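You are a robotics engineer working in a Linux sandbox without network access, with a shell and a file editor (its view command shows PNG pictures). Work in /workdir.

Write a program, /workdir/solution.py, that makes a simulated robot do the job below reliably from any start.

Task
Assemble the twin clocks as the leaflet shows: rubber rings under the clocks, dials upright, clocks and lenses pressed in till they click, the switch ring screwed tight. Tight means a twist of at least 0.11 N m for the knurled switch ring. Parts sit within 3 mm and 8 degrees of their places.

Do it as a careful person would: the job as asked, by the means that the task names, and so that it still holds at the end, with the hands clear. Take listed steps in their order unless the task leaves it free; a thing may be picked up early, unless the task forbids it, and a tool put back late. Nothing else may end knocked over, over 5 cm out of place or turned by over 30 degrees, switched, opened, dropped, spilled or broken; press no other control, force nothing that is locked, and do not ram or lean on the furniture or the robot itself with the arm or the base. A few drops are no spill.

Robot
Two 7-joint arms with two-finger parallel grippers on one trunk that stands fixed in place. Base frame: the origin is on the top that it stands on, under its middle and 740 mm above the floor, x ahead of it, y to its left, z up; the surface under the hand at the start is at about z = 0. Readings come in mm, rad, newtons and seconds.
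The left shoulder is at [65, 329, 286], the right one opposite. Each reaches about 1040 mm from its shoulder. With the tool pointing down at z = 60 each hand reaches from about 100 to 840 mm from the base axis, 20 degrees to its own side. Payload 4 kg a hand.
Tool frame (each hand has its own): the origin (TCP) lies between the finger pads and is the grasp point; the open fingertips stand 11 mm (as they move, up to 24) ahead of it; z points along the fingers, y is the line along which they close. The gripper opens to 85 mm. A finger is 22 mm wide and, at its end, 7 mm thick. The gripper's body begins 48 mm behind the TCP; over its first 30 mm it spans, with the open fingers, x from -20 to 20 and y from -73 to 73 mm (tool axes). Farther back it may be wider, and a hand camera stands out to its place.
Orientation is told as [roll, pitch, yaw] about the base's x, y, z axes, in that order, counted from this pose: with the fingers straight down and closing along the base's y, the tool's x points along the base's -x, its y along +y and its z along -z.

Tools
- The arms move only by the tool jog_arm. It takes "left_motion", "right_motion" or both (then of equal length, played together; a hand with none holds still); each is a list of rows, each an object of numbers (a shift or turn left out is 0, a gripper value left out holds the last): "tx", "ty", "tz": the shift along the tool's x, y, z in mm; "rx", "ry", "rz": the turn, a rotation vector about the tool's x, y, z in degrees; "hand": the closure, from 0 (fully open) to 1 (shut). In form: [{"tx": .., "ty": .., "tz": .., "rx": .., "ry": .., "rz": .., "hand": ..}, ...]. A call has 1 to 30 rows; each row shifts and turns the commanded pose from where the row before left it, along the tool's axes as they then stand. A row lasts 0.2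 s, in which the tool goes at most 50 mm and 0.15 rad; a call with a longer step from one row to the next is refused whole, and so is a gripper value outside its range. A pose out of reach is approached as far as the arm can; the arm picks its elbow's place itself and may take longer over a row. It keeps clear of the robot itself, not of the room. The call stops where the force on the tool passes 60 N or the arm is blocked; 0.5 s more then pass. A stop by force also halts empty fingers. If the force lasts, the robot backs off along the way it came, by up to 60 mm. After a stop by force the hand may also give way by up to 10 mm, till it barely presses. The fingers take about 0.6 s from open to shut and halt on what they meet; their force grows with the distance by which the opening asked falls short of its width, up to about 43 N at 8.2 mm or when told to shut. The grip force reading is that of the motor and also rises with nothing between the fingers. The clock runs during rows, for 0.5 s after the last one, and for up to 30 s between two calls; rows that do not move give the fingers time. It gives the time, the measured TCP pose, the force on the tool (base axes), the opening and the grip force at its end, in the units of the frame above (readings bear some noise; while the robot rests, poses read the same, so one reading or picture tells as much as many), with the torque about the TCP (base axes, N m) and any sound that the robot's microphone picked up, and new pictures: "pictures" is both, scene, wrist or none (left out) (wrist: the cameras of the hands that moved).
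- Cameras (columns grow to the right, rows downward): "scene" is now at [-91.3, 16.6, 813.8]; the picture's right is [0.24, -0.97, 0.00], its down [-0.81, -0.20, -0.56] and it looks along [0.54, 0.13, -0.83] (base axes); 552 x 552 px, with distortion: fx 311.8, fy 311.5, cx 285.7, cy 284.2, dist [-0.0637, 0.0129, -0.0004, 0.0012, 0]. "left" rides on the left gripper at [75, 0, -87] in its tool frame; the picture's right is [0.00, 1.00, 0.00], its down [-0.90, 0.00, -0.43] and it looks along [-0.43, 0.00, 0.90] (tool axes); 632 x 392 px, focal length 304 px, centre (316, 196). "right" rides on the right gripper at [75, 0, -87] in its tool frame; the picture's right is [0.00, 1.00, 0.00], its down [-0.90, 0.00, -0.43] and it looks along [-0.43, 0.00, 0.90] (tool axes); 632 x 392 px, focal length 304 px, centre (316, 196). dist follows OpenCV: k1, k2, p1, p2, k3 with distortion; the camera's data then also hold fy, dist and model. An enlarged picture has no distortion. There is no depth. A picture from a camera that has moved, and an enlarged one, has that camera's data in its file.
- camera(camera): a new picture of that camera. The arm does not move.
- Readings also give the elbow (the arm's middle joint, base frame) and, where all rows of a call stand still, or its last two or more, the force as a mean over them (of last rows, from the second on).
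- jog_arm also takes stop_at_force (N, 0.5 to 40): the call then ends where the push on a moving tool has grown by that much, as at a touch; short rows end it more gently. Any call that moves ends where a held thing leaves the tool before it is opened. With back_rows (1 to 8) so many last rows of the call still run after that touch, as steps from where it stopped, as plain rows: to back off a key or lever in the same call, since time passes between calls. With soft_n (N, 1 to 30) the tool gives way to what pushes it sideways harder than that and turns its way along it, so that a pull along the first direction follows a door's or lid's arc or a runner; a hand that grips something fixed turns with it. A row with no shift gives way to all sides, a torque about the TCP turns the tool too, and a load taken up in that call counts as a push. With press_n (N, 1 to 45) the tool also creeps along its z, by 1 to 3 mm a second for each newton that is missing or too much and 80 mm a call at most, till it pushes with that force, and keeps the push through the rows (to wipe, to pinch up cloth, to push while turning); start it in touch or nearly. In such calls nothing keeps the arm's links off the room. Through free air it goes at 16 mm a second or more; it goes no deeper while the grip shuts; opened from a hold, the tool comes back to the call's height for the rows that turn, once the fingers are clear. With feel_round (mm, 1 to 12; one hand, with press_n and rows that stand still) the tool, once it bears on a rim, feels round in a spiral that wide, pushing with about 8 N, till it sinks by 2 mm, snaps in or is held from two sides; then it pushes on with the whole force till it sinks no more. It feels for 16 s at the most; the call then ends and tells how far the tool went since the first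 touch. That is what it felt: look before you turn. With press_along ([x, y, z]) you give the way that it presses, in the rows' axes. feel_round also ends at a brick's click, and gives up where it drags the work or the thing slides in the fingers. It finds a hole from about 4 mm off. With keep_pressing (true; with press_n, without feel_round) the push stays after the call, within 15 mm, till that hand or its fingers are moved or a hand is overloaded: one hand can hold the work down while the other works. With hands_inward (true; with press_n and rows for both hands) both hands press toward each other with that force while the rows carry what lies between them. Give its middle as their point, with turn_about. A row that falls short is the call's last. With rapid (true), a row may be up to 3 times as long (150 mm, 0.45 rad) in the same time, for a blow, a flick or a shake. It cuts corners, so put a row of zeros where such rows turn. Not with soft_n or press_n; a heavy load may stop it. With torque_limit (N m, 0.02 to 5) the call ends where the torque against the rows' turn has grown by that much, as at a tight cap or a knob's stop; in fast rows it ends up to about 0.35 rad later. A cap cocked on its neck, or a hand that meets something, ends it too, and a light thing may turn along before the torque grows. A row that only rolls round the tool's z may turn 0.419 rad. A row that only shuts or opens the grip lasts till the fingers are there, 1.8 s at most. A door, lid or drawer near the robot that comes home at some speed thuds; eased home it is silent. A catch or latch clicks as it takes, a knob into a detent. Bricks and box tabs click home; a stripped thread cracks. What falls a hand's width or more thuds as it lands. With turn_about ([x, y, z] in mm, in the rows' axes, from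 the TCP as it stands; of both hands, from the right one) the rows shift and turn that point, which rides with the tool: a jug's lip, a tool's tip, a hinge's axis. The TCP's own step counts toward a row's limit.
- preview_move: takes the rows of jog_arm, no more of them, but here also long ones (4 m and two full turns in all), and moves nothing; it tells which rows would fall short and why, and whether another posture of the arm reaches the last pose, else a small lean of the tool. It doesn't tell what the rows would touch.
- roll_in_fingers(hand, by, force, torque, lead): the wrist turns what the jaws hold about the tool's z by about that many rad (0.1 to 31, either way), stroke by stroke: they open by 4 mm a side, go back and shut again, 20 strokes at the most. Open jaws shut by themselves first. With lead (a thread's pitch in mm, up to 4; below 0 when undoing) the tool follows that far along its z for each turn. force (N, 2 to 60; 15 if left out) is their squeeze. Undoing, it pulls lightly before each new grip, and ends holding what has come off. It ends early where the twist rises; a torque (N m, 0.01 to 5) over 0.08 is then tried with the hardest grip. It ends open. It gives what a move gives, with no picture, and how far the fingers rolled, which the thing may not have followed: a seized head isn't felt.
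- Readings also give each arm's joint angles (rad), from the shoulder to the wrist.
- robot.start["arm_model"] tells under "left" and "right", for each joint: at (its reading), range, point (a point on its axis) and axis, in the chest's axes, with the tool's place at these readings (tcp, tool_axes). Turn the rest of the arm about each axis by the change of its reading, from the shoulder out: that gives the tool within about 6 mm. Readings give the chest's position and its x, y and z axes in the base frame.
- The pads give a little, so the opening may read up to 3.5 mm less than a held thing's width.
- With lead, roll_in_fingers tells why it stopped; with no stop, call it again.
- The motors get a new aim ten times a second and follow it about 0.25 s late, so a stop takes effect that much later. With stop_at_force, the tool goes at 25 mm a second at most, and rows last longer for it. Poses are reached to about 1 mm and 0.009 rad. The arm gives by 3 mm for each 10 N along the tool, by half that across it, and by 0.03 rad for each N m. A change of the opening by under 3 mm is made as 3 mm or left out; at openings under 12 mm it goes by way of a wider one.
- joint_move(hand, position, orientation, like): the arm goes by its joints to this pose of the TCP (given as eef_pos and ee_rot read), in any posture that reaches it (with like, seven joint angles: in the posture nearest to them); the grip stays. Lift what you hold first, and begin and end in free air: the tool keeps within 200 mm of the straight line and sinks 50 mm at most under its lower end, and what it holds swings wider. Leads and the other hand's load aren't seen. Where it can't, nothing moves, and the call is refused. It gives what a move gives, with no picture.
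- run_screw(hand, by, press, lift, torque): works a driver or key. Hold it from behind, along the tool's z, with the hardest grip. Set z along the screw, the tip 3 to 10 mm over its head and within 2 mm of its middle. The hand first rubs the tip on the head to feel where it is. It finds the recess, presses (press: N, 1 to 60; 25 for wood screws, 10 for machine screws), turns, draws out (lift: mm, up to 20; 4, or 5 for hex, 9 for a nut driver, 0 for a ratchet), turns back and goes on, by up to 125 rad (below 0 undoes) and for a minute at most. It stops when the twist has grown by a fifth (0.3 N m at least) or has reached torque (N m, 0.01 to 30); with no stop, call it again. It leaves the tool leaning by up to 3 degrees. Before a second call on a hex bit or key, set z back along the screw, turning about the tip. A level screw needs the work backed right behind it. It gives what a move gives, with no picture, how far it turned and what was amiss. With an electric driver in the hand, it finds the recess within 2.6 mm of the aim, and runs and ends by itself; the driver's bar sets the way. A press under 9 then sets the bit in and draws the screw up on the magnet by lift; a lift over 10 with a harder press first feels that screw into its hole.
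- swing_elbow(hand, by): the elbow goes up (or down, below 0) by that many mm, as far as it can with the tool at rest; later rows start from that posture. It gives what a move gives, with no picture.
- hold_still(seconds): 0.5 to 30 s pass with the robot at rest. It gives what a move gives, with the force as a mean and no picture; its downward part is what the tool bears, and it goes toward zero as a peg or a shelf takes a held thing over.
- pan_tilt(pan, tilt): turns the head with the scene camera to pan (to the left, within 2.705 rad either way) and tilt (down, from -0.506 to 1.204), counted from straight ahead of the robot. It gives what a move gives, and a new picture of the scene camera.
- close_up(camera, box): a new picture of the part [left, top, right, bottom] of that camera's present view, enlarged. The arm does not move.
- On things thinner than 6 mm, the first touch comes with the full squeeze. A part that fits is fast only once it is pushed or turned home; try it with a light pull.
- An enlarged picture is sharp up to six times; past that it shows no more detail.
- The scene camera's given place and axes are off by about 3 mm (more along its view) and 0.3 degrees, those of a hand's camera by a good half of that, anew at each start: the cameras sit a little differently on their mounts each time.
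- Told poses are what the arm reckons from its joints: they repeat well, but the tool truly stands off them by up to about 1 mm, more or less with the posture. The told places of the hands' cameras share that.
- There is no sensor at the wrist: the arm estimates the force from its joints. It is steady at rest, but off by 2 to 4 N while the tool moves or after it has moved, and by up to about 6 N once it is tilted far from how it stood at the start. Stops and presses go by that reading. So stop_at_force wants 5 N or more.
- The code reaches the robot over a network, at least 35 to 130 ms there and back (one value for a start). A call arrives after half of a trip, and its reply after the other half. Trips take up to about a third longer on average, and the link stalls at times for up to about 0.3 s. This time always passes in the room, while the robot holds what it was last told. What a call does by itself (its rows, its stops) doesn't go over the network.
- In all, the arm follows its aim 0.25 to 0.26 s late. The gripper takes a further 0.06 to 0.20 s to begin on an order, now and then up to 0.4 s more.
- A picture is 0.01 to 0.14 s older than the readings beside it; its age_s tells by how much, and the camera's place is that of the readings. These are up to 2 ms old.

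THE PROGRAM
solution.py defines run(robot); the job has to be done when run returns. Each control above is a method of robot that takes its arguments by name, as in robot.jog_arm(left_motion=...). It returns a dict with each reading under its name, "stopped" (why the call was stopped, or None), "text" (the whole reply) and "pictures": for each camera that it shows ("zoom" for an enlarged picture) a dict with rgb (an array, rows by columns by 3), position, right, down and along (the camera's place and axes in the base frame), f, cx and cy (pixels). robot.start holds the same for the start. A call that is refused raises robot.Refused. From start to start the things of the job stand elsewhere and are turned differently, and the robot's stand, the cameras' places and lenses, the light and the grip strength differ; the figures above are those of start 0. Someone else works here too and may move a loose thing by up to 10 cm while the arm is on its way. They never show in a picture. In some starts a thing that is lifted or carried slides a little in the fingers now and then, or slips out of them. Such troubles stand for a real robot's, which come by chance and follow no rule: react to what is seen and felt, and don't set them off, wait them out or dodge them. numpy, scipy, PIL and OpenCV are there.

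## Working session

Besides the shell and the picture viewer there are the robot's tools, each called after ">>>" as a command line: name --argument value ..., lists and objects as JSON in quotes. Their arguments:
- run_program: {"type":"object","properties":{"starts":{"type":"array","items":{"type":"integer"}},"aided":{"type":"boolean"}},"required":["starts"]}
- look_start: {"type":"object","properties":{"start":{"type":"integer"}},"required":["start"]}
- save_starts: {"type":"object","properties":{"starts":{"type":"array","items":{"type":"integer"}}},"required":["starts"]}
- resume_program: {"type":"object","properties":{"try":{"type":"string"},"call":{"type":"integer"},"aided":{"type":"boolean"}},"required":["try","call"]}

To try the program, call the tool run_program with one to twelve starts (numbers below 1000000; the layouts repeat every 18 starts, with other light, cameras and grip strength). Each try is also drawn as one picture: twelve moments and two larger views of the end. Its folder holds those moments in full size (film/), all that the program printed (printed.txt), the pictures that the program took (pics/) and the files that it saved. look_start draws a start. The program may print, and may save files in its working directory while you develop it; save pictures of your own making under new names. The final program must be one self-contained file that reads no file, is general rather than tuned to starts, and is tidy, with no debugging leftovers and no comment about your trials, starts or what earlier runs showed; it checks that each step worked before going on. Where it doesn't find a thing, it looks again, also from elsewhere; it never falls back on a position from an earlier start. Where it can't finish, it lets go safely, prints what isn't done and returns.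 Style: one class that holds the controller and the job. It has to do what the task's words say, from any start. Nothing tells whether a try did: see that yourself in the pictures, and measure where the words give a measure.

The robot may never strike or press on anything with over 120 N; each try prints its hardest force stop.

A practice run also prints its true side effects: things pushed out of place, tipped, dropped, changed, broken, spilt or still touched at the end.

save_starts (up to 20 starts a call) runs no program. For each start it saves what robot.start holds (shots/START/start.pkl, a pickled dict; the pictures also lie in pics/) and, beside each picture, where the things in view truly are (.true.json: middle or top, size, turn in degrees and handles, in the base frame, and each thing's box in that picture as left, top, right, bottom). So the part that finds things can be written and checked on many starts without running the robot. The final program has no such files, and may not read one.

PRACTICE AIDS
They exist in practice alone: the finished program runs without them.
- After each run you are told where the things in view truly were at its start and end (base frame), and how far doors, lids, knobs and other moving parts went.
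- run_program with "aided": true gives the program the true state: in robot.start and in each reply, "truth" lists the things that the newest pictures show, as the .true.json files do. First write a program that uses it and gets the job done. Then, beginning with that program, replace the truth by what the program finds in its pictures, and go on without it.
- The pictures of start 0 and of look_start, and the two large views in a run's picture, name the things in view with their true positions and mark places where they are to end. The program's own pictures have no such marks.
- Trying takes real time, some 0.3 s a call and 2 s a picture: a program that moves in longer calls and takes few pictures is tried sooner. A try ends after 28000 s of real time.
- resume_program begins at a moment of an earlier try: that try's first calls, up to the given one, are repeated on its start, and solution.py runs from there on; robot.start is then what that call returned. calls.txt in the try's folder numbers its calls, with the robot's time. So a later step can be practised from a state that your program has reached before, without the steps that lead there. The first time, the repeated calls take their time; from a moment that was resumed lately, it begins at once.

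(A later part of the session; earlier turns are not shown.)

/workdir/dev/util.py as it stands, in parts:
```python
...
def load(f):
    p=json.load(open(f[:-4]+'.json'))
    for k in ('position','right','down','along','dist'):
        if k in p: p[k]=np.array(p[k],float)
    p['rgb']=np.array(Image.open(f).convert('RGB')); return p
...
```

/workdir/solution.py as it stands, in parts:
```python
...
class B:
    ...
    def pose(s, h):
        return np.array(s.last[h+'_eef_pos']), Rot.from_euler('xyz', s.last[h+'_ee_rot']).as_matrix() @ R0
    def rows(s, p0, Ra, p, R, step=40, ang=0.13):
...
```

```bash
cd /workdir
mkdir -p src; cat > src/00_head.py <<'EOF'
"""Assembles the twin clocks: lamp lenses, switch ring, rubber rings, clocks.

Lengths are in mm and angles in radians. A pose is a position with a rotation
matrix; a part's pose is the middle of its foot with the direction of its axis.
"""
import itertools
from types import SimpleNamespace as Record

import cv2
import numpy as np
from scipy.optimize import least_squares, minimize
from scipy.spatial.transform import Rotation

DEG = np.pi / 180
UP = np.array([0.0, 0.0, 1.0])
HANDS = ("left", "right")
SIDE = {"left": 1, "right": -1}

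# The robot.
TOOL_DOWN = np.diag([-1.0, 1.0, -1.0])
FULL_OPENING = 85.3
TIP_REACH = ([0, 17, 34, 51, 68, 85.3], [24.1, 24.4, 23.2, 20.8, 16.7, 10.9])
PAD_HALF_WIDTH = 11.0
PAD_THICKNESS = 7.0
CAMERA_AT = np.array([75.0, 0.0, -87.0])
CAMERA_PITCH = 25.46 * DEG
CAMERA_AXES = np.array([[0, -np.cos(CAMERA_PITCH), -np.sin(CAMERA_PITCH)],
                        [1, 0, 0],
                        [0, -np.sin(CAMERA_PITCH), np.cos(CAMERA_PITCH)]])
CAMERA_FOCAL, CAMERA_SIZE = 304.0, np.array([632, 392])
UPPER_ARM, FOREARM, WRIST_TO_TCP = 421.0, 314.0, 310.0
SHOULDER = {hand: np.array([62.0, 330.0 * side, 286.0]) for hand, side in SIDE.items()}
COLUMN_RADIUS = 50.0
PARKING = {hand: np.array([340.0, 520.0 * side, 320.0]) for hand, side in SIDE.items()}

# The map of heights that moves are checked against.
MAP_ORIGIN, MAP_CELL, MAP_SHAPE = np.array([-200.0, -800.0]), 2.0, (550, 800)
BOARD_TOP = 18.0


def unit(v):
    return v / np.linalg.norm(v, axis=-1, keepdims=True)


def turn(axis, angle):
    return Rotation.from_rotvec(np.asarray(axis, float) * angle).as_matrix()


def heading(angle):
    return np.array([np.cos(angle), np.sin(angle), 0.0])


def angle_between(a, b):
    return float(np.arccos(np.clip(unit(a) @ unit(b), -1, 1)))


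def wrap(angle):
    return (angle + np.pi) % (2 * np.pi) - np.pi


def swing(a, b):
    """The shortest rotation that takes direction a to direction b."""
    axis = np.cross(a, b)
    if np.linalg.norm(axis) < 1e-9:
        axis = np.cross(a, [1.0, 0.0, 0.0] if abs(a[0]) < 0.9 else UP)
    return turn(unit(axis), angle_between(a, b))


def tip_reach(width):
    return float(np.interp(width, *TIP_REACH))


class Setback(Exception):
    """A step did not work out; the job looks again and tries anew."""


class ClockAssembler:
    def __init__(self, robot):
        self.robot = robot
        self.state = robot.start
        self.mount = {camera: np.zeros(6) for camera in HANDS + ("scene",)}
        self.load = {hand: np.zeros((0, 3)) for hand in HANDS}
        self.heights = np.zeros(MAP_SHAPE, np.float32)

EOF
cat > src/10_motion.py <<'EOF'
    # ------------------------------------------------------------------ arms

    def pose(self, hand):
        rotation = Rotation.from_euler("xyz", self.state[hand + "_ee_rot"]).as_matrix()
        return np.array(self.state[hand + "_eef_pos"], float), rotation @ TOOL_DOWN

    def width(self, hand):
        return self.state[hand + "_width"]

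    def jog(self, hand, rows, **options):
        self.state = self.robot.jog_arm(**{hand + "_motion": rows}, **options)
        return self.state

    def open_to(self, hand, width):
        self.jog(hand, [{"hand": float(np.clip(1 - width / FULL_OPENING, 0, 1))}])

    @staticmethod
    def line(start, end, step=45.0, long_way=False):
        """Poses from start (left out) to end, straight, in steps that one row may take."""
        (p0, r0), (p1, r1) = start, end
        lean = Rotation.from_matrix(swing(UP, r0.T @ r1[:, 2]))
        rest = lean.as_matrix().T @ r0.T @ r1
        spin = np.arctan2(rest[1, 0], rest[0, 0])
        if long_way:
            spin -= np.copysign(2 * np.pi, spin)
        angle = np.hypot(lean.magnitude(), spin)
        count = max(1, int(np.ceil(max(np.linalg.norm(p1 - p0) / step, angle / 0.14))))
        return [(p0 + (p1 - p0) * t, r0 @ turn(lean.as_rotvec(), t) @ turn(UP, spin * t))
                for t in np.arange(1, count + 1) / count]

    def rows(self, hand, path):
        rows = []
        for (p0, r0), (p1, r1) in zip([self.pose(hand)] + path, path):
            step = np.r_[r0.T @ (p1 - p0), Rotation.from_matrix(r0.T @ r1).as_rotvec() / DEG]
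            rows.append(dict(zip(("tx", "ty", "tz", "rx", "ry", "rz"), map(float, step))))
        return rows

    def shortfall(self, hand, path):
        """What the robot objects to in a path; empty if all of it is in reach."""
        keep = np.unique(np.linspace(0, len(path) - 1, min(len(path), 30)).round().astype(int))
        try:
            reply = self.robot.preview_move(**{hand + "_motion": self.rows(hand, [path[i] for i in keep])})
        except self.robot.Refused as refusal:
            return str(refusal)
        return reply["text"] if "fall short" in reply["text"] else ""

    def follow(self, hand, path, **options):
        """Runs along a path; tells whether the robot stopped on the way."""
        rows = self.rows(hand, path)
        for first in range(0, len(rows), 30):
            if self.jog(hand, rows[first:first + 30], **options)["stopped"]:
                return True
        return False

    def move(self, hand, position, rotation=None, step=45.0, **options):
        start = self.pose(hand)
        end = (np.asarray(position, float), start[1] if rotation is None else rotation)
        return self.follow(hand, self.line(start, end, step), **options)

    def forward(self, hand, joints):
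        """Tool pose, joint axes and points on them for some joint angles."""
        model = self.robot.start["arm_model"][hand]
        rotation, shift = np.eye(3), np.array(self.robot.start["chest position"], float)
        axes, points = [], []
        for axis, point, angle in zip(np.array(model["axis"]), np.array(model["point"]), joints - model["at"]):
            axes.append(rotation @ axis)
            points.append(rotation @ point + shift)
            rotation = rotation @ cv2.Rodrigues(unit(axis) * angle)[0]
            shift = points[-1] - rotation @ point
        tool = rotation @ np.array(model["tool_axes"]).T
        return rotation @ model["tcp"] + shift, tool, np.array(axes), np.array(points)

    def postures(self, hand, position, rotation):
        """Joint angles that reach a pose, those with a high elbow and far from their ends first."""
        low, high = np.array(self.robot.start["arm_model"][hand]["range"]).T
        found = []
        for shoulder, bend, wrist in itertools.product((0.0, 0.8, 1.8), (0.8, -0.8), (-1.5, 1.5)):
            joints = np.array([shoulder, 0.3, 0.0, 1.9, 0.0, bend, wrist])
            for count in range(60):
                tcp, tool, axes, points = self.forward(hand, joints)
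                error = np.r_[(position - tcp) / 300, cv2.Rodrigues(rotation @ tool.T)[0].ravel()]
                jacobian = np.vstack([np.cross(axes, tcp - points).T / 300, axes.T])
                inverse = jacobian.T @ np.linalg.inv(jacobian @ jacobian.T + 2e-3 * np.eye(6))
                wish = -((2 * joints - low - high) / (high - low)) ** 5
                wish[:3] += np.cross(axes[:3], points[3] - points[:3])[:, 2] / 1200
                change = inverse @ error + (np.eye(7) - inverse @ jacobian) @ wish * (count < 50) * 0.4
                joints = np.clip(joints + change * min(1, 0.4 / (np.abs(change).max() + 1e-9)), low, high)
            room = np.minimum(joints - low, high - joints)[[0, 1, 2, 4, 5, 6]].min()
            if np.linalg.norm(error) < 0.015 and points[3][2] > 280:
                found.append((min(room, 0.9) + points[3][2] / 600, joints))
        return [joints for _, joints in sorted(found, key=lambda entry: -entry[0])]

    @staticmethod
    def reach_margin(hand, position, rotation):
        """A quick guess, in mm, of how well the arm's links can take up a pose."""
        wrist = position - WRIST_TO_TCP * rotation[:, 2] - SHOULDER[hand]
        distance = np.linalg.norm(wrist)
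        margin = min(distance - 250, 722 - distance)
        if margin < 0:
            return margin
        along = (UPPER_ARM ** 2 - FOREARM ** 2 + distance ** 2) / (2 * distance)
        side = unit(np.cross(wrist, UP + 1e-6))
        swivel = np.linspace(-1.1, 1.1, 7)[:, None]
        outward = np.cos(swivel) * np.cross(side, wrist / distance) + np.sin(swivel) * side
        elbows = wrist / distance * along + outward * np.sqrt(UPPER_ARM ** 2 - along ** 2)
        bend = np.arccos(np.clip((wrist - elbows) @ rotation[:, 2] / FOREARM, -1, 1)).min()
        return min(margin, (1.95 - bend) * 200)

    @staticmethod
    def finger_points(width):
        """Points on the outside of both pads, in the tool's frame."""
        across = np.linspace(-PAD_HALF_WIDTH, PAD_HALF_WIDTH, 5)
        outward = [side * (width / 2 + depth) for side in (1, -1) for depth in (0, PAD_THICKNESS)]
        return np.array(list(itertools.product(across, outward, tip_reach(width) - np.array([0, 8, 18, 30]))))

    @staticmethod
    def hand_points(width):
        """Points on the outside of the knuckles, the hand, its camera and the wrist."""
        tip = tip_reach(width)
        knuckles = [(x * half, y * (width / 2 + out), z)
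                    for half, out, z in ((14, 12, tip - 38), (14, 22, tip - 55), (20, 31, -48), (20, 31, -78))
                    for x in (-1, 0, 1) for y in (-1, -0.5, 0, 0.5, 1)]
        wrist = [(radius * np.cos(a), radius * np.sin(a), -back)
                 for radius, back in ((38, 80), (40, 110), (47, 145), (47, 190), (50, 250), (55, 320))
                 for a in np.arange(12) * np.pi / 6]
        camera = list(itertools.product((55, 90), (-22, 0, 22), (-75, -110)))
        camera += list(itertools.product((78,), (-46, 0, 46), (-145, -175)))
        return np.array(knuckles + wrist + camera, float)

    def height_at(self, points, heights=None):
        cells = ((points[..., :2] - MAP_ORIGIN) / MAP_CELL).round().astype(int)
        cells = np.clip(cells, 0, np.array(MAP_SHAPE) - 1)
        return (self.heights if heights is None else heights)[cells[..., 0], cells[..., 1]]

    def widened(self, by):
        size = 2 * int(round(by / MAP_CELL)) + 1
        return cv2.dilate(self.heights, cv2.getStructuringElement(cv2.MORPH_ELLIPSE, (size, size)))

    def clearance(self, path, points, heights):
        """The least height of some tool points over a map, along a path."""
        world = np.concatenate([points @ rotation.T + position for position, rotation in path])
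        return float((world[:, 2] - self.height_at(world, heights)).min())

    def routes(self, hand, goal):
        """Ways through free air to a pose, the plainest first."""
        start = self.pose(hand)
        width = self.width(hand)
        points = np.vstack([self.finger_points(width), self.hand_points(width), self.load[hand]])
        heights = self.widened(10)
        step = 30.0 if len(self.load[hand]) else 45.0
        needed = min(12, *(self.clearance([end], points, heights) - 1 for end in (start, goal)))
        middle = (start[0] + goal[0]) / 2
        for detour, long_way in itertools.product((False, True), (False, True)):
            for level in (None, 150, 180, 215, 260, 310, 360):
                corners = [(np.r_[p[:2], max(p[2], level or 0)], r) for p, r in (start, goal)]
                across = self.line(*corners, step, long_way)
                if detour:
                    bulge = np.array([max(350 - middle[0], 60), 0, 50])
                    across = self.line(*corners, step * 0.6, long_way)
                    across = [(p + bulge * np.sin(np.pi * (i + 1) / len(across)), r)
                              for i, (p, r) in enumerate(across)]
                if self.clearance(across, points, heights) >= needed:
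                    rise = self.line(start, corners[0], step) if corners[0][0][2] > start[0][2] else []
                    sink = self.line(corners[1], goal, step) if corners[1][0][2] > goal[0][2] else []
                    yield rise + across + sink
                    break

    def change_posture(self, hand, goal):
        """High over the bench, goes by the joints into a posture that suits the goal."""
        for joints in self.postures(hand, *goal)[:2]:
            position, rotation = self.pose(hand)
            self.move(hand, np.r_[position[:2], max(position[2], 200)])
            self.move(hand, [np.clip(position[0], 300, 380), position[1], 340])
            if self.pose(hand)[0][2] < 300:
                return
            stage = np.array([np.clip(goal[0][0], 280, 380), goal[0][1], 340])
            angles = Rotation.from_matrix(turn(UP, 1e-4) @ turn([1, 0, 0], 1e-4) @ goal[1] @ TOOL_DOWN).as_euler("xyz")
            try:
                self.state = self.robot.joint_move(hand=hand, position=stage.tolist(),
                                                   orientation=angles.tolist(), like=joints.tolist())
                return
            except self.robot.Refused:
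                continue

    def travel(self, hand, position, rotation, then=(), insist=True):
        """Goes through free air to a pose from which the poses in `then` are in reach too."""
        goal = (np.asarray(position, float), rotation)
        onward = [pose for a, b in zip([goal, *then], then) for pose in self.line(a, b)]
        for changed in (False, True):
            objections = []
            for path in self.routes(hand, goal):
                objections.append(self.shortfall(hand, path + onward))
                if not objections[-1]:
                    if self.follow(hand, path):
                        raise Setback(f"the {hand} arm was stopped on its way: {self.state['stopped']}")
                    return True
                if "no clear posture" in objections[-1]:
                    return False
            if changed or not insist or not objections:
                return False
            self.change_posture(hand, goal)

    def park(self, hand):
        position, rotation = self.pose(hand)
        if np.linalg.norm(position - PARKING[hand]) > 30:
            if not self.travel(hand, PARKING[hand], turn(UP, SIDE[hand] * 70 * DEG) @ TOOL_DOWN):
                self.move(hand, np.r_[position[:2], max(position[2], 260)])

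    def use(self, hand):
        """Clears the bench for one hand."""
        self.park("left" if hand == "right" else "right")

EOF
cat > src/20_camera.py <<'EOF'
    # --------------------------------------------------------------- cameras

    def view(self, camera, picture):
        """A picture with its camera's place, corrected by what is known of the mount."""
        image = np.ascontiguousarray(picture["rgb"])
        focal, centre = float(picture["f"]), np.array([picture["cx"], picture["cy"]]) - 0.5
        if picture.get("dist") is not None:
            lens = np.array([[focal, 0, centre[0]], [0, picture.get("fy", focal), centre[1]], [0, 0, 1]])
            ideal = np.array([[focal, 0, centre[0]], [0, focal, centre[1]], [0, 0, 1]])
            image = cv2.undistort(image, lens, np.array(picture["dist"], float), None, ideal)
        axes = np.column_stack([picture["right"], picture["down"], picture["along"]])
        view = Record(camera=camera, image=image, focal=focal, centre=centre,
                      told=(np.array(picture["position"], float), axes), tool=None)
        if camera in HANDS:
            view.tool, view.width = self.pose(camera), self.width(camera)
        return self.remount(view, self.mount[camera])

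    @staticmethod
    def remount(view, mount):
        position, axes = view.told
        view.position, view.axes = position + axes @ mount[:3], axes @ cv2.Rodrigues(mount[3:])[0]
        return view

    @staticmethod
    def project(view, points):
        local = (points - view.position) @ view.axes
        return local[..., :2] / np.maximum(local[..., 2:], 1e-3) * view.focal + view.centre

    @staticmethod
    def rays(view, pixels):
        flat = (np.asarray(pixels, float) - view.centre) / view.focal
        return unit(np.concatenate([flat, np.ones_like(flat[..., :1])], -1) @ view.axes.T)

    def on_level(self, view, pixels, z):
        rays = self.rays(view, pixels)
        return view.position + rays * (z - view.position[2]) / np.minimum(rays[..., 2:], -1e-3)

    def picture(self, camera):
        self.state = self.robot.camera(camera=camera)
        return self.view(camera, self.state["pictures"][camera])

    def enlarged(self, camera, box):
        reply = self.robot.close_up(camera=camera, box=[int(round(edge)) for edge in box])
        return self.view(camera, reply["pictures"]["zoom"])

    @staticmethod
    def hand_pixel(pose, point):
        """Where a point shows in the picture of a hand at this pose, and how far off it is."""
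        position, rotation = pose
        local = (rotation @ CAMERA_AXES).T @ (point - position - rotation @ CAMERA_AT)
        return local[:2] / max(local[2], 1e-3) * CAMERA_FOCAL + CAMERA_SIZE / 2, local[2]

    def close_up(self, hand, point, radius):
        pixel, depth = self.hand_pixel(self.pose(hand), point)
        half = CAMERA_SIZE / 2 * np.clip(radius / max(depth, 1) * CAMERA_FOCAL / (CAMERA_SIZE[1] / 2), 0.2, 1)
        pixel = np.clip(pixel, half, CAMERA_SIZE - half)
        return self.enlarged(hand, np.r_[pixel - half, pixel + half])

    def in_sight(self, eye, point, radius):
        """Whether nothing on the map stands between an eye and a point."""
        length = np.linalg.norm(eye - point)
        samples = point + np.linspace(radius + 3, length, 40)[:, None] * (eye - point) / length
        return bool((samples[:, 2] > self.height_at(samples)).all())

    def viewpoints(self, hand, point, radius, distance, unlike=()):
        """Tool poses that show a point clear of the fingers, from new directions, the nearest first."""
        here, turned = self.pose(hand)
        yaw = np.arctan2(-turned[1, 0], -turned[0, 0])
        points = np.vstack([self.finger_points(self.width(hand)), self.hand_points(self.width(hand))])
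        heights = self.widened(14)
        options = []
        for bearing, slant, far in itertools.product(np.arange(12) * 30 * DEG, (18 * DEG, 33 * DEG), (1, 1.35)):
            outward = heading(bearing) * np.sin(slant) + UP * np.cos(slant)
            eye = point + outward * distance * far
            spread = min([angle_between(outward, other.position - point) for other in unlike], default=1.0)
            if spread < 28 * DEG or not self.in_sight(eye, point, radius):
                continue
            for spin, pitch in itertools.product(np.arange(-3, 5) * 45 * DEG, (0, 22 * DEG)):
                rotation = turn(UP, yaw + spin) @ turn([0, 1, 0], pitch) @ TOOL_DOWN
                position = eye - rotation @ CAMERA_AT
                (u, v), depth = self.hand_pixel((position, rotation), point)
                size = radius / max(depth, 1) * CAMERA_FOCAL
                if abs(u - CAMERA_SIZE[0] / 2) + size < 270 and size + 5 < v < 232 - size:
                    cost = (np.linalg.norm(position - here) / 150 + abs(spin) + 2 * pitch + 5 * (far - 1)
                            - 4 * min(spread, 50 * DEG))
                    options.append((cost, position, rotation))
        for _, position, rotation in sorted(options, key=lambda option: option[0]):
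            if (self.reach_margin(hand, position, rotation) > 15
                    and self.clearance([(position, rotation)], points, heights) > 15):
                yield position, rotation

    def look_at(self, hand, point, radius, distance, unlike=()):
        """An enlarged picture of a point from a new direction, or None."""
        for count, pose in enumerate(itertools.islice(self.viewpoints(hand, point, radius, distance, unlike), 14)):
            if self.travel(hand, *pose, insist=count % 5 == 4):
                return self.close_up(hand, point, radius)
        return None

EOF
cat > dev/collect.py <<'EOF'
    def paint(self, c, r, z):
        m=np.zeros(MAP_SHAPE,np.float32); q=((np.array(c[:2])-MAP_ORIGIN)/MAP_CELL).round().astype(int)
        cv2.circle(m,(int(q[1]),int(q[0])),int(r/MAP_CELL),float(z),-1); self.heights=np.maximum(self.heights,m)
    def collect(self):
        import pickle
        T=list(self.robot.start['truth']); D={}
        def keep(name,v):
            if v is None: print('no view',name); return None
            D.setdefault(name,[]).append(v); return v
        self.heights[:]=18
        for h in HANDS: self.paint(SHOULDER[h],50,390)
        self.paint([-20,0],60,800)
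        self.heights[int((520+200)/2):]=265
        for h in HANDS: self.park(h)
        self.state=self.robot.pan_tilt(pan=0.15,tilt=1.1)
        v=keep('scene',self.view('scene',self.state['pictures']['scene']))
        T=self.state['truth']
        H=np.array([t for t in T if 'housing' in t['name']][0]['centre'])
        for dy in (200,-150):
            c=self.project(v,np.array([H[0]-30,H[1]+dy,0]))
            keep('scene',self.enlarged('scene',np.r_[c-95,c+95]))
        self.paint(H,120,100)
        allT={}
        def note():
            for t in self.state.get('truth',[]): allT[(t['name'],round(t['centre'][0]/40) if 'rubber' in t['name'] else 0,round(t['centre'][1]/40) if 'rubber' in t['name'] else 0)]=t
        note()
        for h in HANDS:
            self.use(h); s=SIDE[h]
            R=turn(UP,0)@turn([0,1,0],25*DEG)@TOOL_DOWN
            for eye in ([440,H[1]+s*170,470],[290,H[1]+s*130,470]):
                if self.travel(h,np.array(eye)-R@CAMERA_AT,R): keep('survey',self.picture(h)); note()
                else: print('survey pose failed',h,eye)
            for yaw,pitch,d in ((0,25,250),(90,0,210),(180,10,240)):
                R=turn(UP,s*yaw*DEG)@turn([0,1,0],pitch*DEG)@TOOL_DOWN
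                eye=np.array([H[0],H[1],85])-(R@CAMERA_AXES)@np.array([0,-0.2,1])*d
                if self.travel(h,eye-R@CAMERA_AT,R): keep('housing_'+h,self.enlarged(h,(95,0,537,274)))
                else: print('housing pose failed',h,yaw)
        things=[t for t in allT.values() if any(k in t['name'] for k in ('lens','ring','speed','rev'))]
        print(len(things),'things')
        hand=lambda t:'left' if t['centre'][1]>H[1] and np.hypot(t['centre'][0]-62,t['centre'][1]-330)>270 else 'right'
        for t in sorted(things,key=lambda t:(hand(t)=='left',t['centre'][1])):
            h=hand(t); self.use(h); c=np.array(t['centre'])+np.random.uniform(-5,5,3)
            rad=25 if 'lens' in t['name'] else 32 if 'knurl' in t['name'] else 50
            vs=[]
            for k in range(2+(t['tilt']>0)*(1+('rev' in t['name'])*2)):
                v=self.look_at(h,c,rad,200,vs)
                if v is not None: vs.append(v)
                else: print('no view',t['name'],k)
            D.setdefault('parts',[]).append((t,vs))
        D['truth']=list(allT.values())
        pickle.dump(D,open('data.pkl','wb'))

def run(robot):
    ClockAssembler(robot).collect()
EOF
cat src/00_head.py src/10_motion.py src/20_camera.py dev/collect.py > solution.py; python3 -c "
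import pickle,time,numpy as np, solution as S
class R: start=pickle.load(open('shots/0/start.pkl','rb'))
a=S.ClockAssembler(R)
t=time.time()
for h in S.HANDS:
  p,r=a.pose(h); print(p,a.forward(h,np.array(R.start[h+'_joint angles']))[:2][0])
  for q in a.postures(h,np.array([300,50,100.]),S.TOOL_DOWN)[:3]: print(q.round(2),a.forward(h,q)[3][3].round())
print(time.time()-t)
t=time.time();print(next(a.viewpoints('left',np.array([300,300,20.]),25,200)),time.time()-t)
"
```

```text
[367.8 399.2 346.4] [367.96427611 399.0467297  346.18089372]
[ 0.48  0.52 -0.52  2.05  0.4   0.68  1.88] [245. 241. 653.]
[ 0.44  0.53 -0.57  2.05  0.45  0.69  1.84] [253. 246. 650.]
[ 0.41  0.54 -0.62  2.05  0.48  0.7   1.8 ] [259. 251. 648.]
[375.8  19.9 358.3] [375.53929842  20.16379582 358.25567925]
[ 0.75  0.62 -0.38  1.78  0.31  0.79  1.86] [ 243. -168.  628.]
[ 0.71  0.63 -0.44  1.78  0.36  0.8   1.81] [ 251. -173.  626.]
[ 0.69  0.64 -0.48  1.78  0.39  0.81  1.79] [ 257. -176.  624.]
0.29456353187561035
(array([374.99985   , 361.65339897, 123.21130326]), array([[-0.999998,  0.002   ,  0.      ],
       [ 0.002   ,  0.999998,  0.      ],
       [ 0.      ,  0.      , -1.      ]])) 0.031725168228149414
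```

>>> run_program --starts '[6,12]' --aided true

```text
start 6: the program crashed; ended at 9 s after 9 calls; force stops 0; side effects: none; picture: runs/010_start6/film.png
truly, at the start (base frame, mm): clock housing middle [294.0, 35.0, 59.0], turned 75.0 degrees; rubber mounting ring middle [339.0, 280.0, 24.0], turned 149.0 degrees; rubber mounting ring middle [384.0, 197.0, 24.0], turned 177.0 degrees; green lamp lens middle [223.0, 245.0, 30.0], turned -92.0 degrees; orange lamp lens middle [222.0, 200.0, 30.0], turned -92.0 degrees; blue lamp lens middle [131.0, 287.0, 12.0], turned -123.0 degrees; black speedometer middle [229.0, -195.0, 42.0], turned 13.0 degrees; white rev counter middle [424.0, -163.0, 27.0], turned 92.0 degrees; knurled switch ring middle [217.0, -125.0, 23.0], turned -92.0 degrees; clock parts board middle [277.0, 53.0, 13.0], turned -92.0 degrees; clocks leaflet middle [549.0, 162.0, 133.0], turned -85.0 degrees
truly, at the end (base frame, mm): clock housing middle [294.0, 35.0, 59.0], turned 75.0 degrees; rubber mounting ring middle [339.0, 280.0, 24.0], turned 149.0 degrees; rubber mounting ring middle [384.0, 197.0, 24.0], turned 177.0 degrees; green lamp lens middle [223.0, 245.0, 30.0], turned -92.0 degrees; orange lamp lens middle [222.0, 200.0, 30.0], turned -92.0 degrees; blue lamp lens middle [131.0, 287.0, 12.0], turned -123.0 degrees; black speedometer middle [229.0, -195.0, 42.0], turned 13.0 degrees; white rev counter middle [424.0, -163.0, 27.0], turned 92.0 degrees; knurled switch ring middle [217.0, -125.0, 23.0], turned -92.0 degrees; yellow duster middle [309.0, -493.0, 22.0], its own corners [[368.0, -470.0, 5.0], [415.0, -534.0, 17.0], [259.0, -435.0, 43.0], [304.0, -403.0, 1.0]], 20% lying open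; water tub middle [466.0, 550.0, 28.0], turned -90.0 degrees; clocks leaflet middle [549.0, 162.0, 133.0], turned -85.0 degrees
Traceback (most recent call last):
  File "solution.py", line 448, in run
    ClockAssembler(robot).collect()
    ~~~~~~~~~~~~~~~~~~~~~~~~~~~~~^^
  File "solution.py", line 425, in collect
    if self.travel(h,np.array(eye)-R@CAMERA_AT,R): keep('survey',self.picture(h)); note()
       ~~~~~~~~~~~^^^^^^^^^^^^^^^^^^^^^^^^^^^^^^^
  File "solution.py", line 279, in travel
    raise Setback(f"the {hand} arm was stopped on its way: {self.state['stopped']}")
<run_path>.Setback: the left arm was stopped on its way: stopped in row 3 (left hand): the arm was blocked (hand on something outside); the commanded pose is now the measured one

start 12: the program crashed; ended at 8 s after 9 calls; force stops 0; side effects: none; picture: runs/010_start12/film.png
truly, at the start (base frame, mm): clock housing middle [269.0, 50.0, 59.0], turned -90.0 degrees; rubber mounting ring middle [311.0, 285.0, 24.0], turned -90.0 degrees; rubber mounting ring middle [357.0, 198.0, 24.0], turned -106.0 degrees; green lamp lens middle [253.0, 232.0, 30.0], turned -126.0 degrees; orange lamp lens middle [41.0, 271.0, 9.0], turned -124.0 degrees; blue lamp lens middle [131.0, 284.0, 12.0], turned 42.0 degrees; black speedometer middle [271.0, -198.0, 42.0], turned -69.0 degrees; white rev counter middle [316.0, -95.0, 42.0], turned -115.0 degrees; knurled switch ring middle [216.0, -130.0, 23.0], turned -90.0 degrees; clocks leaflet middle [546.0, 42.0, 133.0], turned -85.0 degrees; clock parts board middle [271.0, 50.0, 13.0], turned -90.0 degrees
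truly, at the end (base frame, mm): clock housing middle [269.0, 50.0, 59.0], turned -90.0 degrees; rubber mounting ring middle [311.0, 285.0, 24.0], turned -90.0 degrees; rubber mounting ring middle [357.0, 198.0, 24.0], turned -106.0 degrees; green lamp lens middle [253.0, 232.0, 30.0], turned -126.0 degrees; orange lamp lens middle [41.0, 271.0, 9.0], turned -124.0 degrees; blue lamp lens middle [131.0, 284.0, 12.0], turned 42.0 degrees; black speedometer middle [271.0, -198.0, 42.0], turned -69.0 degrees; white rev counter middle [316.0, -95.0, 42.0], turned -115.0 degrees; knurled switch ring middle [216.0, -130.0, 23.0], turned -90.0 degrees; yellow duster middle [309.0, -493.0, 22.0], its own corners [[368.0, -470.0, 5.0], [415.0, -534.0, 17.0], [259.0, -435.0, 43.0], [304.0, -403.0, 1.0]], 20% lying open; water tub middle [466.0, 550.0, 28.0], turned -90.0 degrees
Traceback (most recent call last):
  File "solution.py", line 448, in run
    ClockAssembler(robot).collect()
    ~~~~~~~~~~~~~~~~~~~~~~~~~~~~~^^
  File "solution.py", line 425, in collect
    if self.travel(h,np.array(eye)-R@CAMERA_AT,R): keep('survey',self.picture(h)); note()
       ~~~~~~~~~~~^^^^^^^^^^^^^^^^^^^^^^^^^^^^^^^
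  File "solution.py", line 279, in travel
    raise Setback(f"the {hand} arm was stopped on its way: {self.state['stopped']}")
<run_path>.Setback: the left arm was stopped on its way: stopped in row 3 (left hand): the arm was blocked (hand on something outside); the commanded pose is now the measured one
```

```bash
cd /workdir; ls runs | tail -2; ls runs/$(ls runs | tail -1)
```

```text
010_start12
010_start6
calls.txt
film
film.png
pics
printed.txt
solution.py
```

```bash
cd /workdir && cat src/00_head.py && ls runs && ls runs/010_start6 && cat runs/010_start6/calls.txt | cut -c1-400
```

```text
"""Assembles the twin clocks: lamp lenses, switch ring, rubber rings, clocks.

Lengths are in mm and angles in radians. A pose is a position with a rotation
matrix; a part's pose is the middle of its foot with the direction of its axis.
"""
import itertools
from types import SimpleNamespace as Record

import cv2
import numpy as np
from scipy.optimize import least_squares, minimize
from scipy.spatial.transform import Rotation

DEG = np.pi / 180
UP = np.array([0.0, 0.0, 1.0])
HANDS = ("left", "right")
SIDE = {"left": 1, "right": -1}

# The robot.
TOOL_DOWN = np.diag([-1.0, 1.0, -1.0])
FULL_OPENING = 85.3
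TIP_REACH = ([0, 17, 34, 51, 68, 85.3], [24.1, 24.4, 23.2, 20.8, 16.7, 10.9])
PAD_HALF_WIDTH = 11.0
PAD_THICKNESS = 7.0
CAMERA_AT = np.array([75.0, 0.0, -87.0])
CAMERA_PITCH = 25.46 * DEG
CAMERA_AXES = np.array([[0, -np.cos(CAMERA_PITCH), -np.sin(CAMERA_PITCH)],
                        [1, 0, 0],
                        [0, -np.sin(CAMERA_PITCH), np.cos(CAMERA_PITCH)]])
CAMERA_FOCAL, CAMERA_SIZE = 304.0, np.array([632, 392])
UPPER_ARM, FOREARM, WRIST_TO_TCP = 421.0, 314.0, 310.0
SHOULDER = {hand: np.array([62.0, 330.0 * side, 286.0]) for hand, side in SIDE.items()}
COLUMN_RADIUS = 50.0
PARKING = {hand: np.array([340.0, 520.0 * side, 320.0]) for hand, side in SIDE.items()}

# The map of heights that moves are checked against.
MAP_ORIGIN, MAP_CELL, MAP_SHAPE = np.array([-200.0, -800.0]), 2.0, (550, 800)
BOARD_TOP = 18.0


def unit(v):
    return v / np.linalg.norm(v, axis=-1, keepdims=True)


def turn(axis, angle):
    return Rotation.from_rotvec(np.asarray(axis, float) * angle).as_matrix()


def heading(angle):
    return np.array([np.cos(angle), np.sin(angle), 0.0])


def angle_between(a, b):
    return float(np.arccos(np.clip(unit(a) @ unit(b), -1, 1)))


def wrap(angle):
    return (angle + np.pi) % (2 * np.pi) - np.pi


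def swing(a, b):
    """The shortest rotation that takes direction a to direction b."""
    axis = np.cross(a, b)
    if np.linalg.norm(axis) < 1e-9:
        axis = np.cross(a, [1.0, 0.0, 0.0] if abs(a[0]) < 0.9 else UP)
    return turn(unit(axis), angle_between(a, b))


def tip_reach(width):
    return float(np.interp(width, *TIP_REACH))


class Setback(Exception):
    """A step did not work out; the job looks again and tries anew."""


class ClockAssembler:
    def __init__(self, robot):
        self.robot = robot
        self.state = robot.start
        self.mount = {camera: np.zeros(6) for camera in HANDS + ("scene",)}
        self.load = {hand: np.zeros((0, 3)) for hand in HANDS}
        self.heights = np.zeros(MAP_SHAPE, np.float32)

002_start0
003_start0
004_start0
005_start0
006_start16
007_start16
008_start16
009_start12
010_start12
010_start6
calls.txt
film
film.png
pics
printed.txt
solution.py
1 0.1 s preview_move
2 3.2 s jog_arm
3 3.3 s preview_move
4 6.6 s jog_arm
5 7.8 s pan_tilt
6 7.8 s close_up
7 7.9 s close_up
8 8.0 s preview_move
9 9.2 s jog_arm
```

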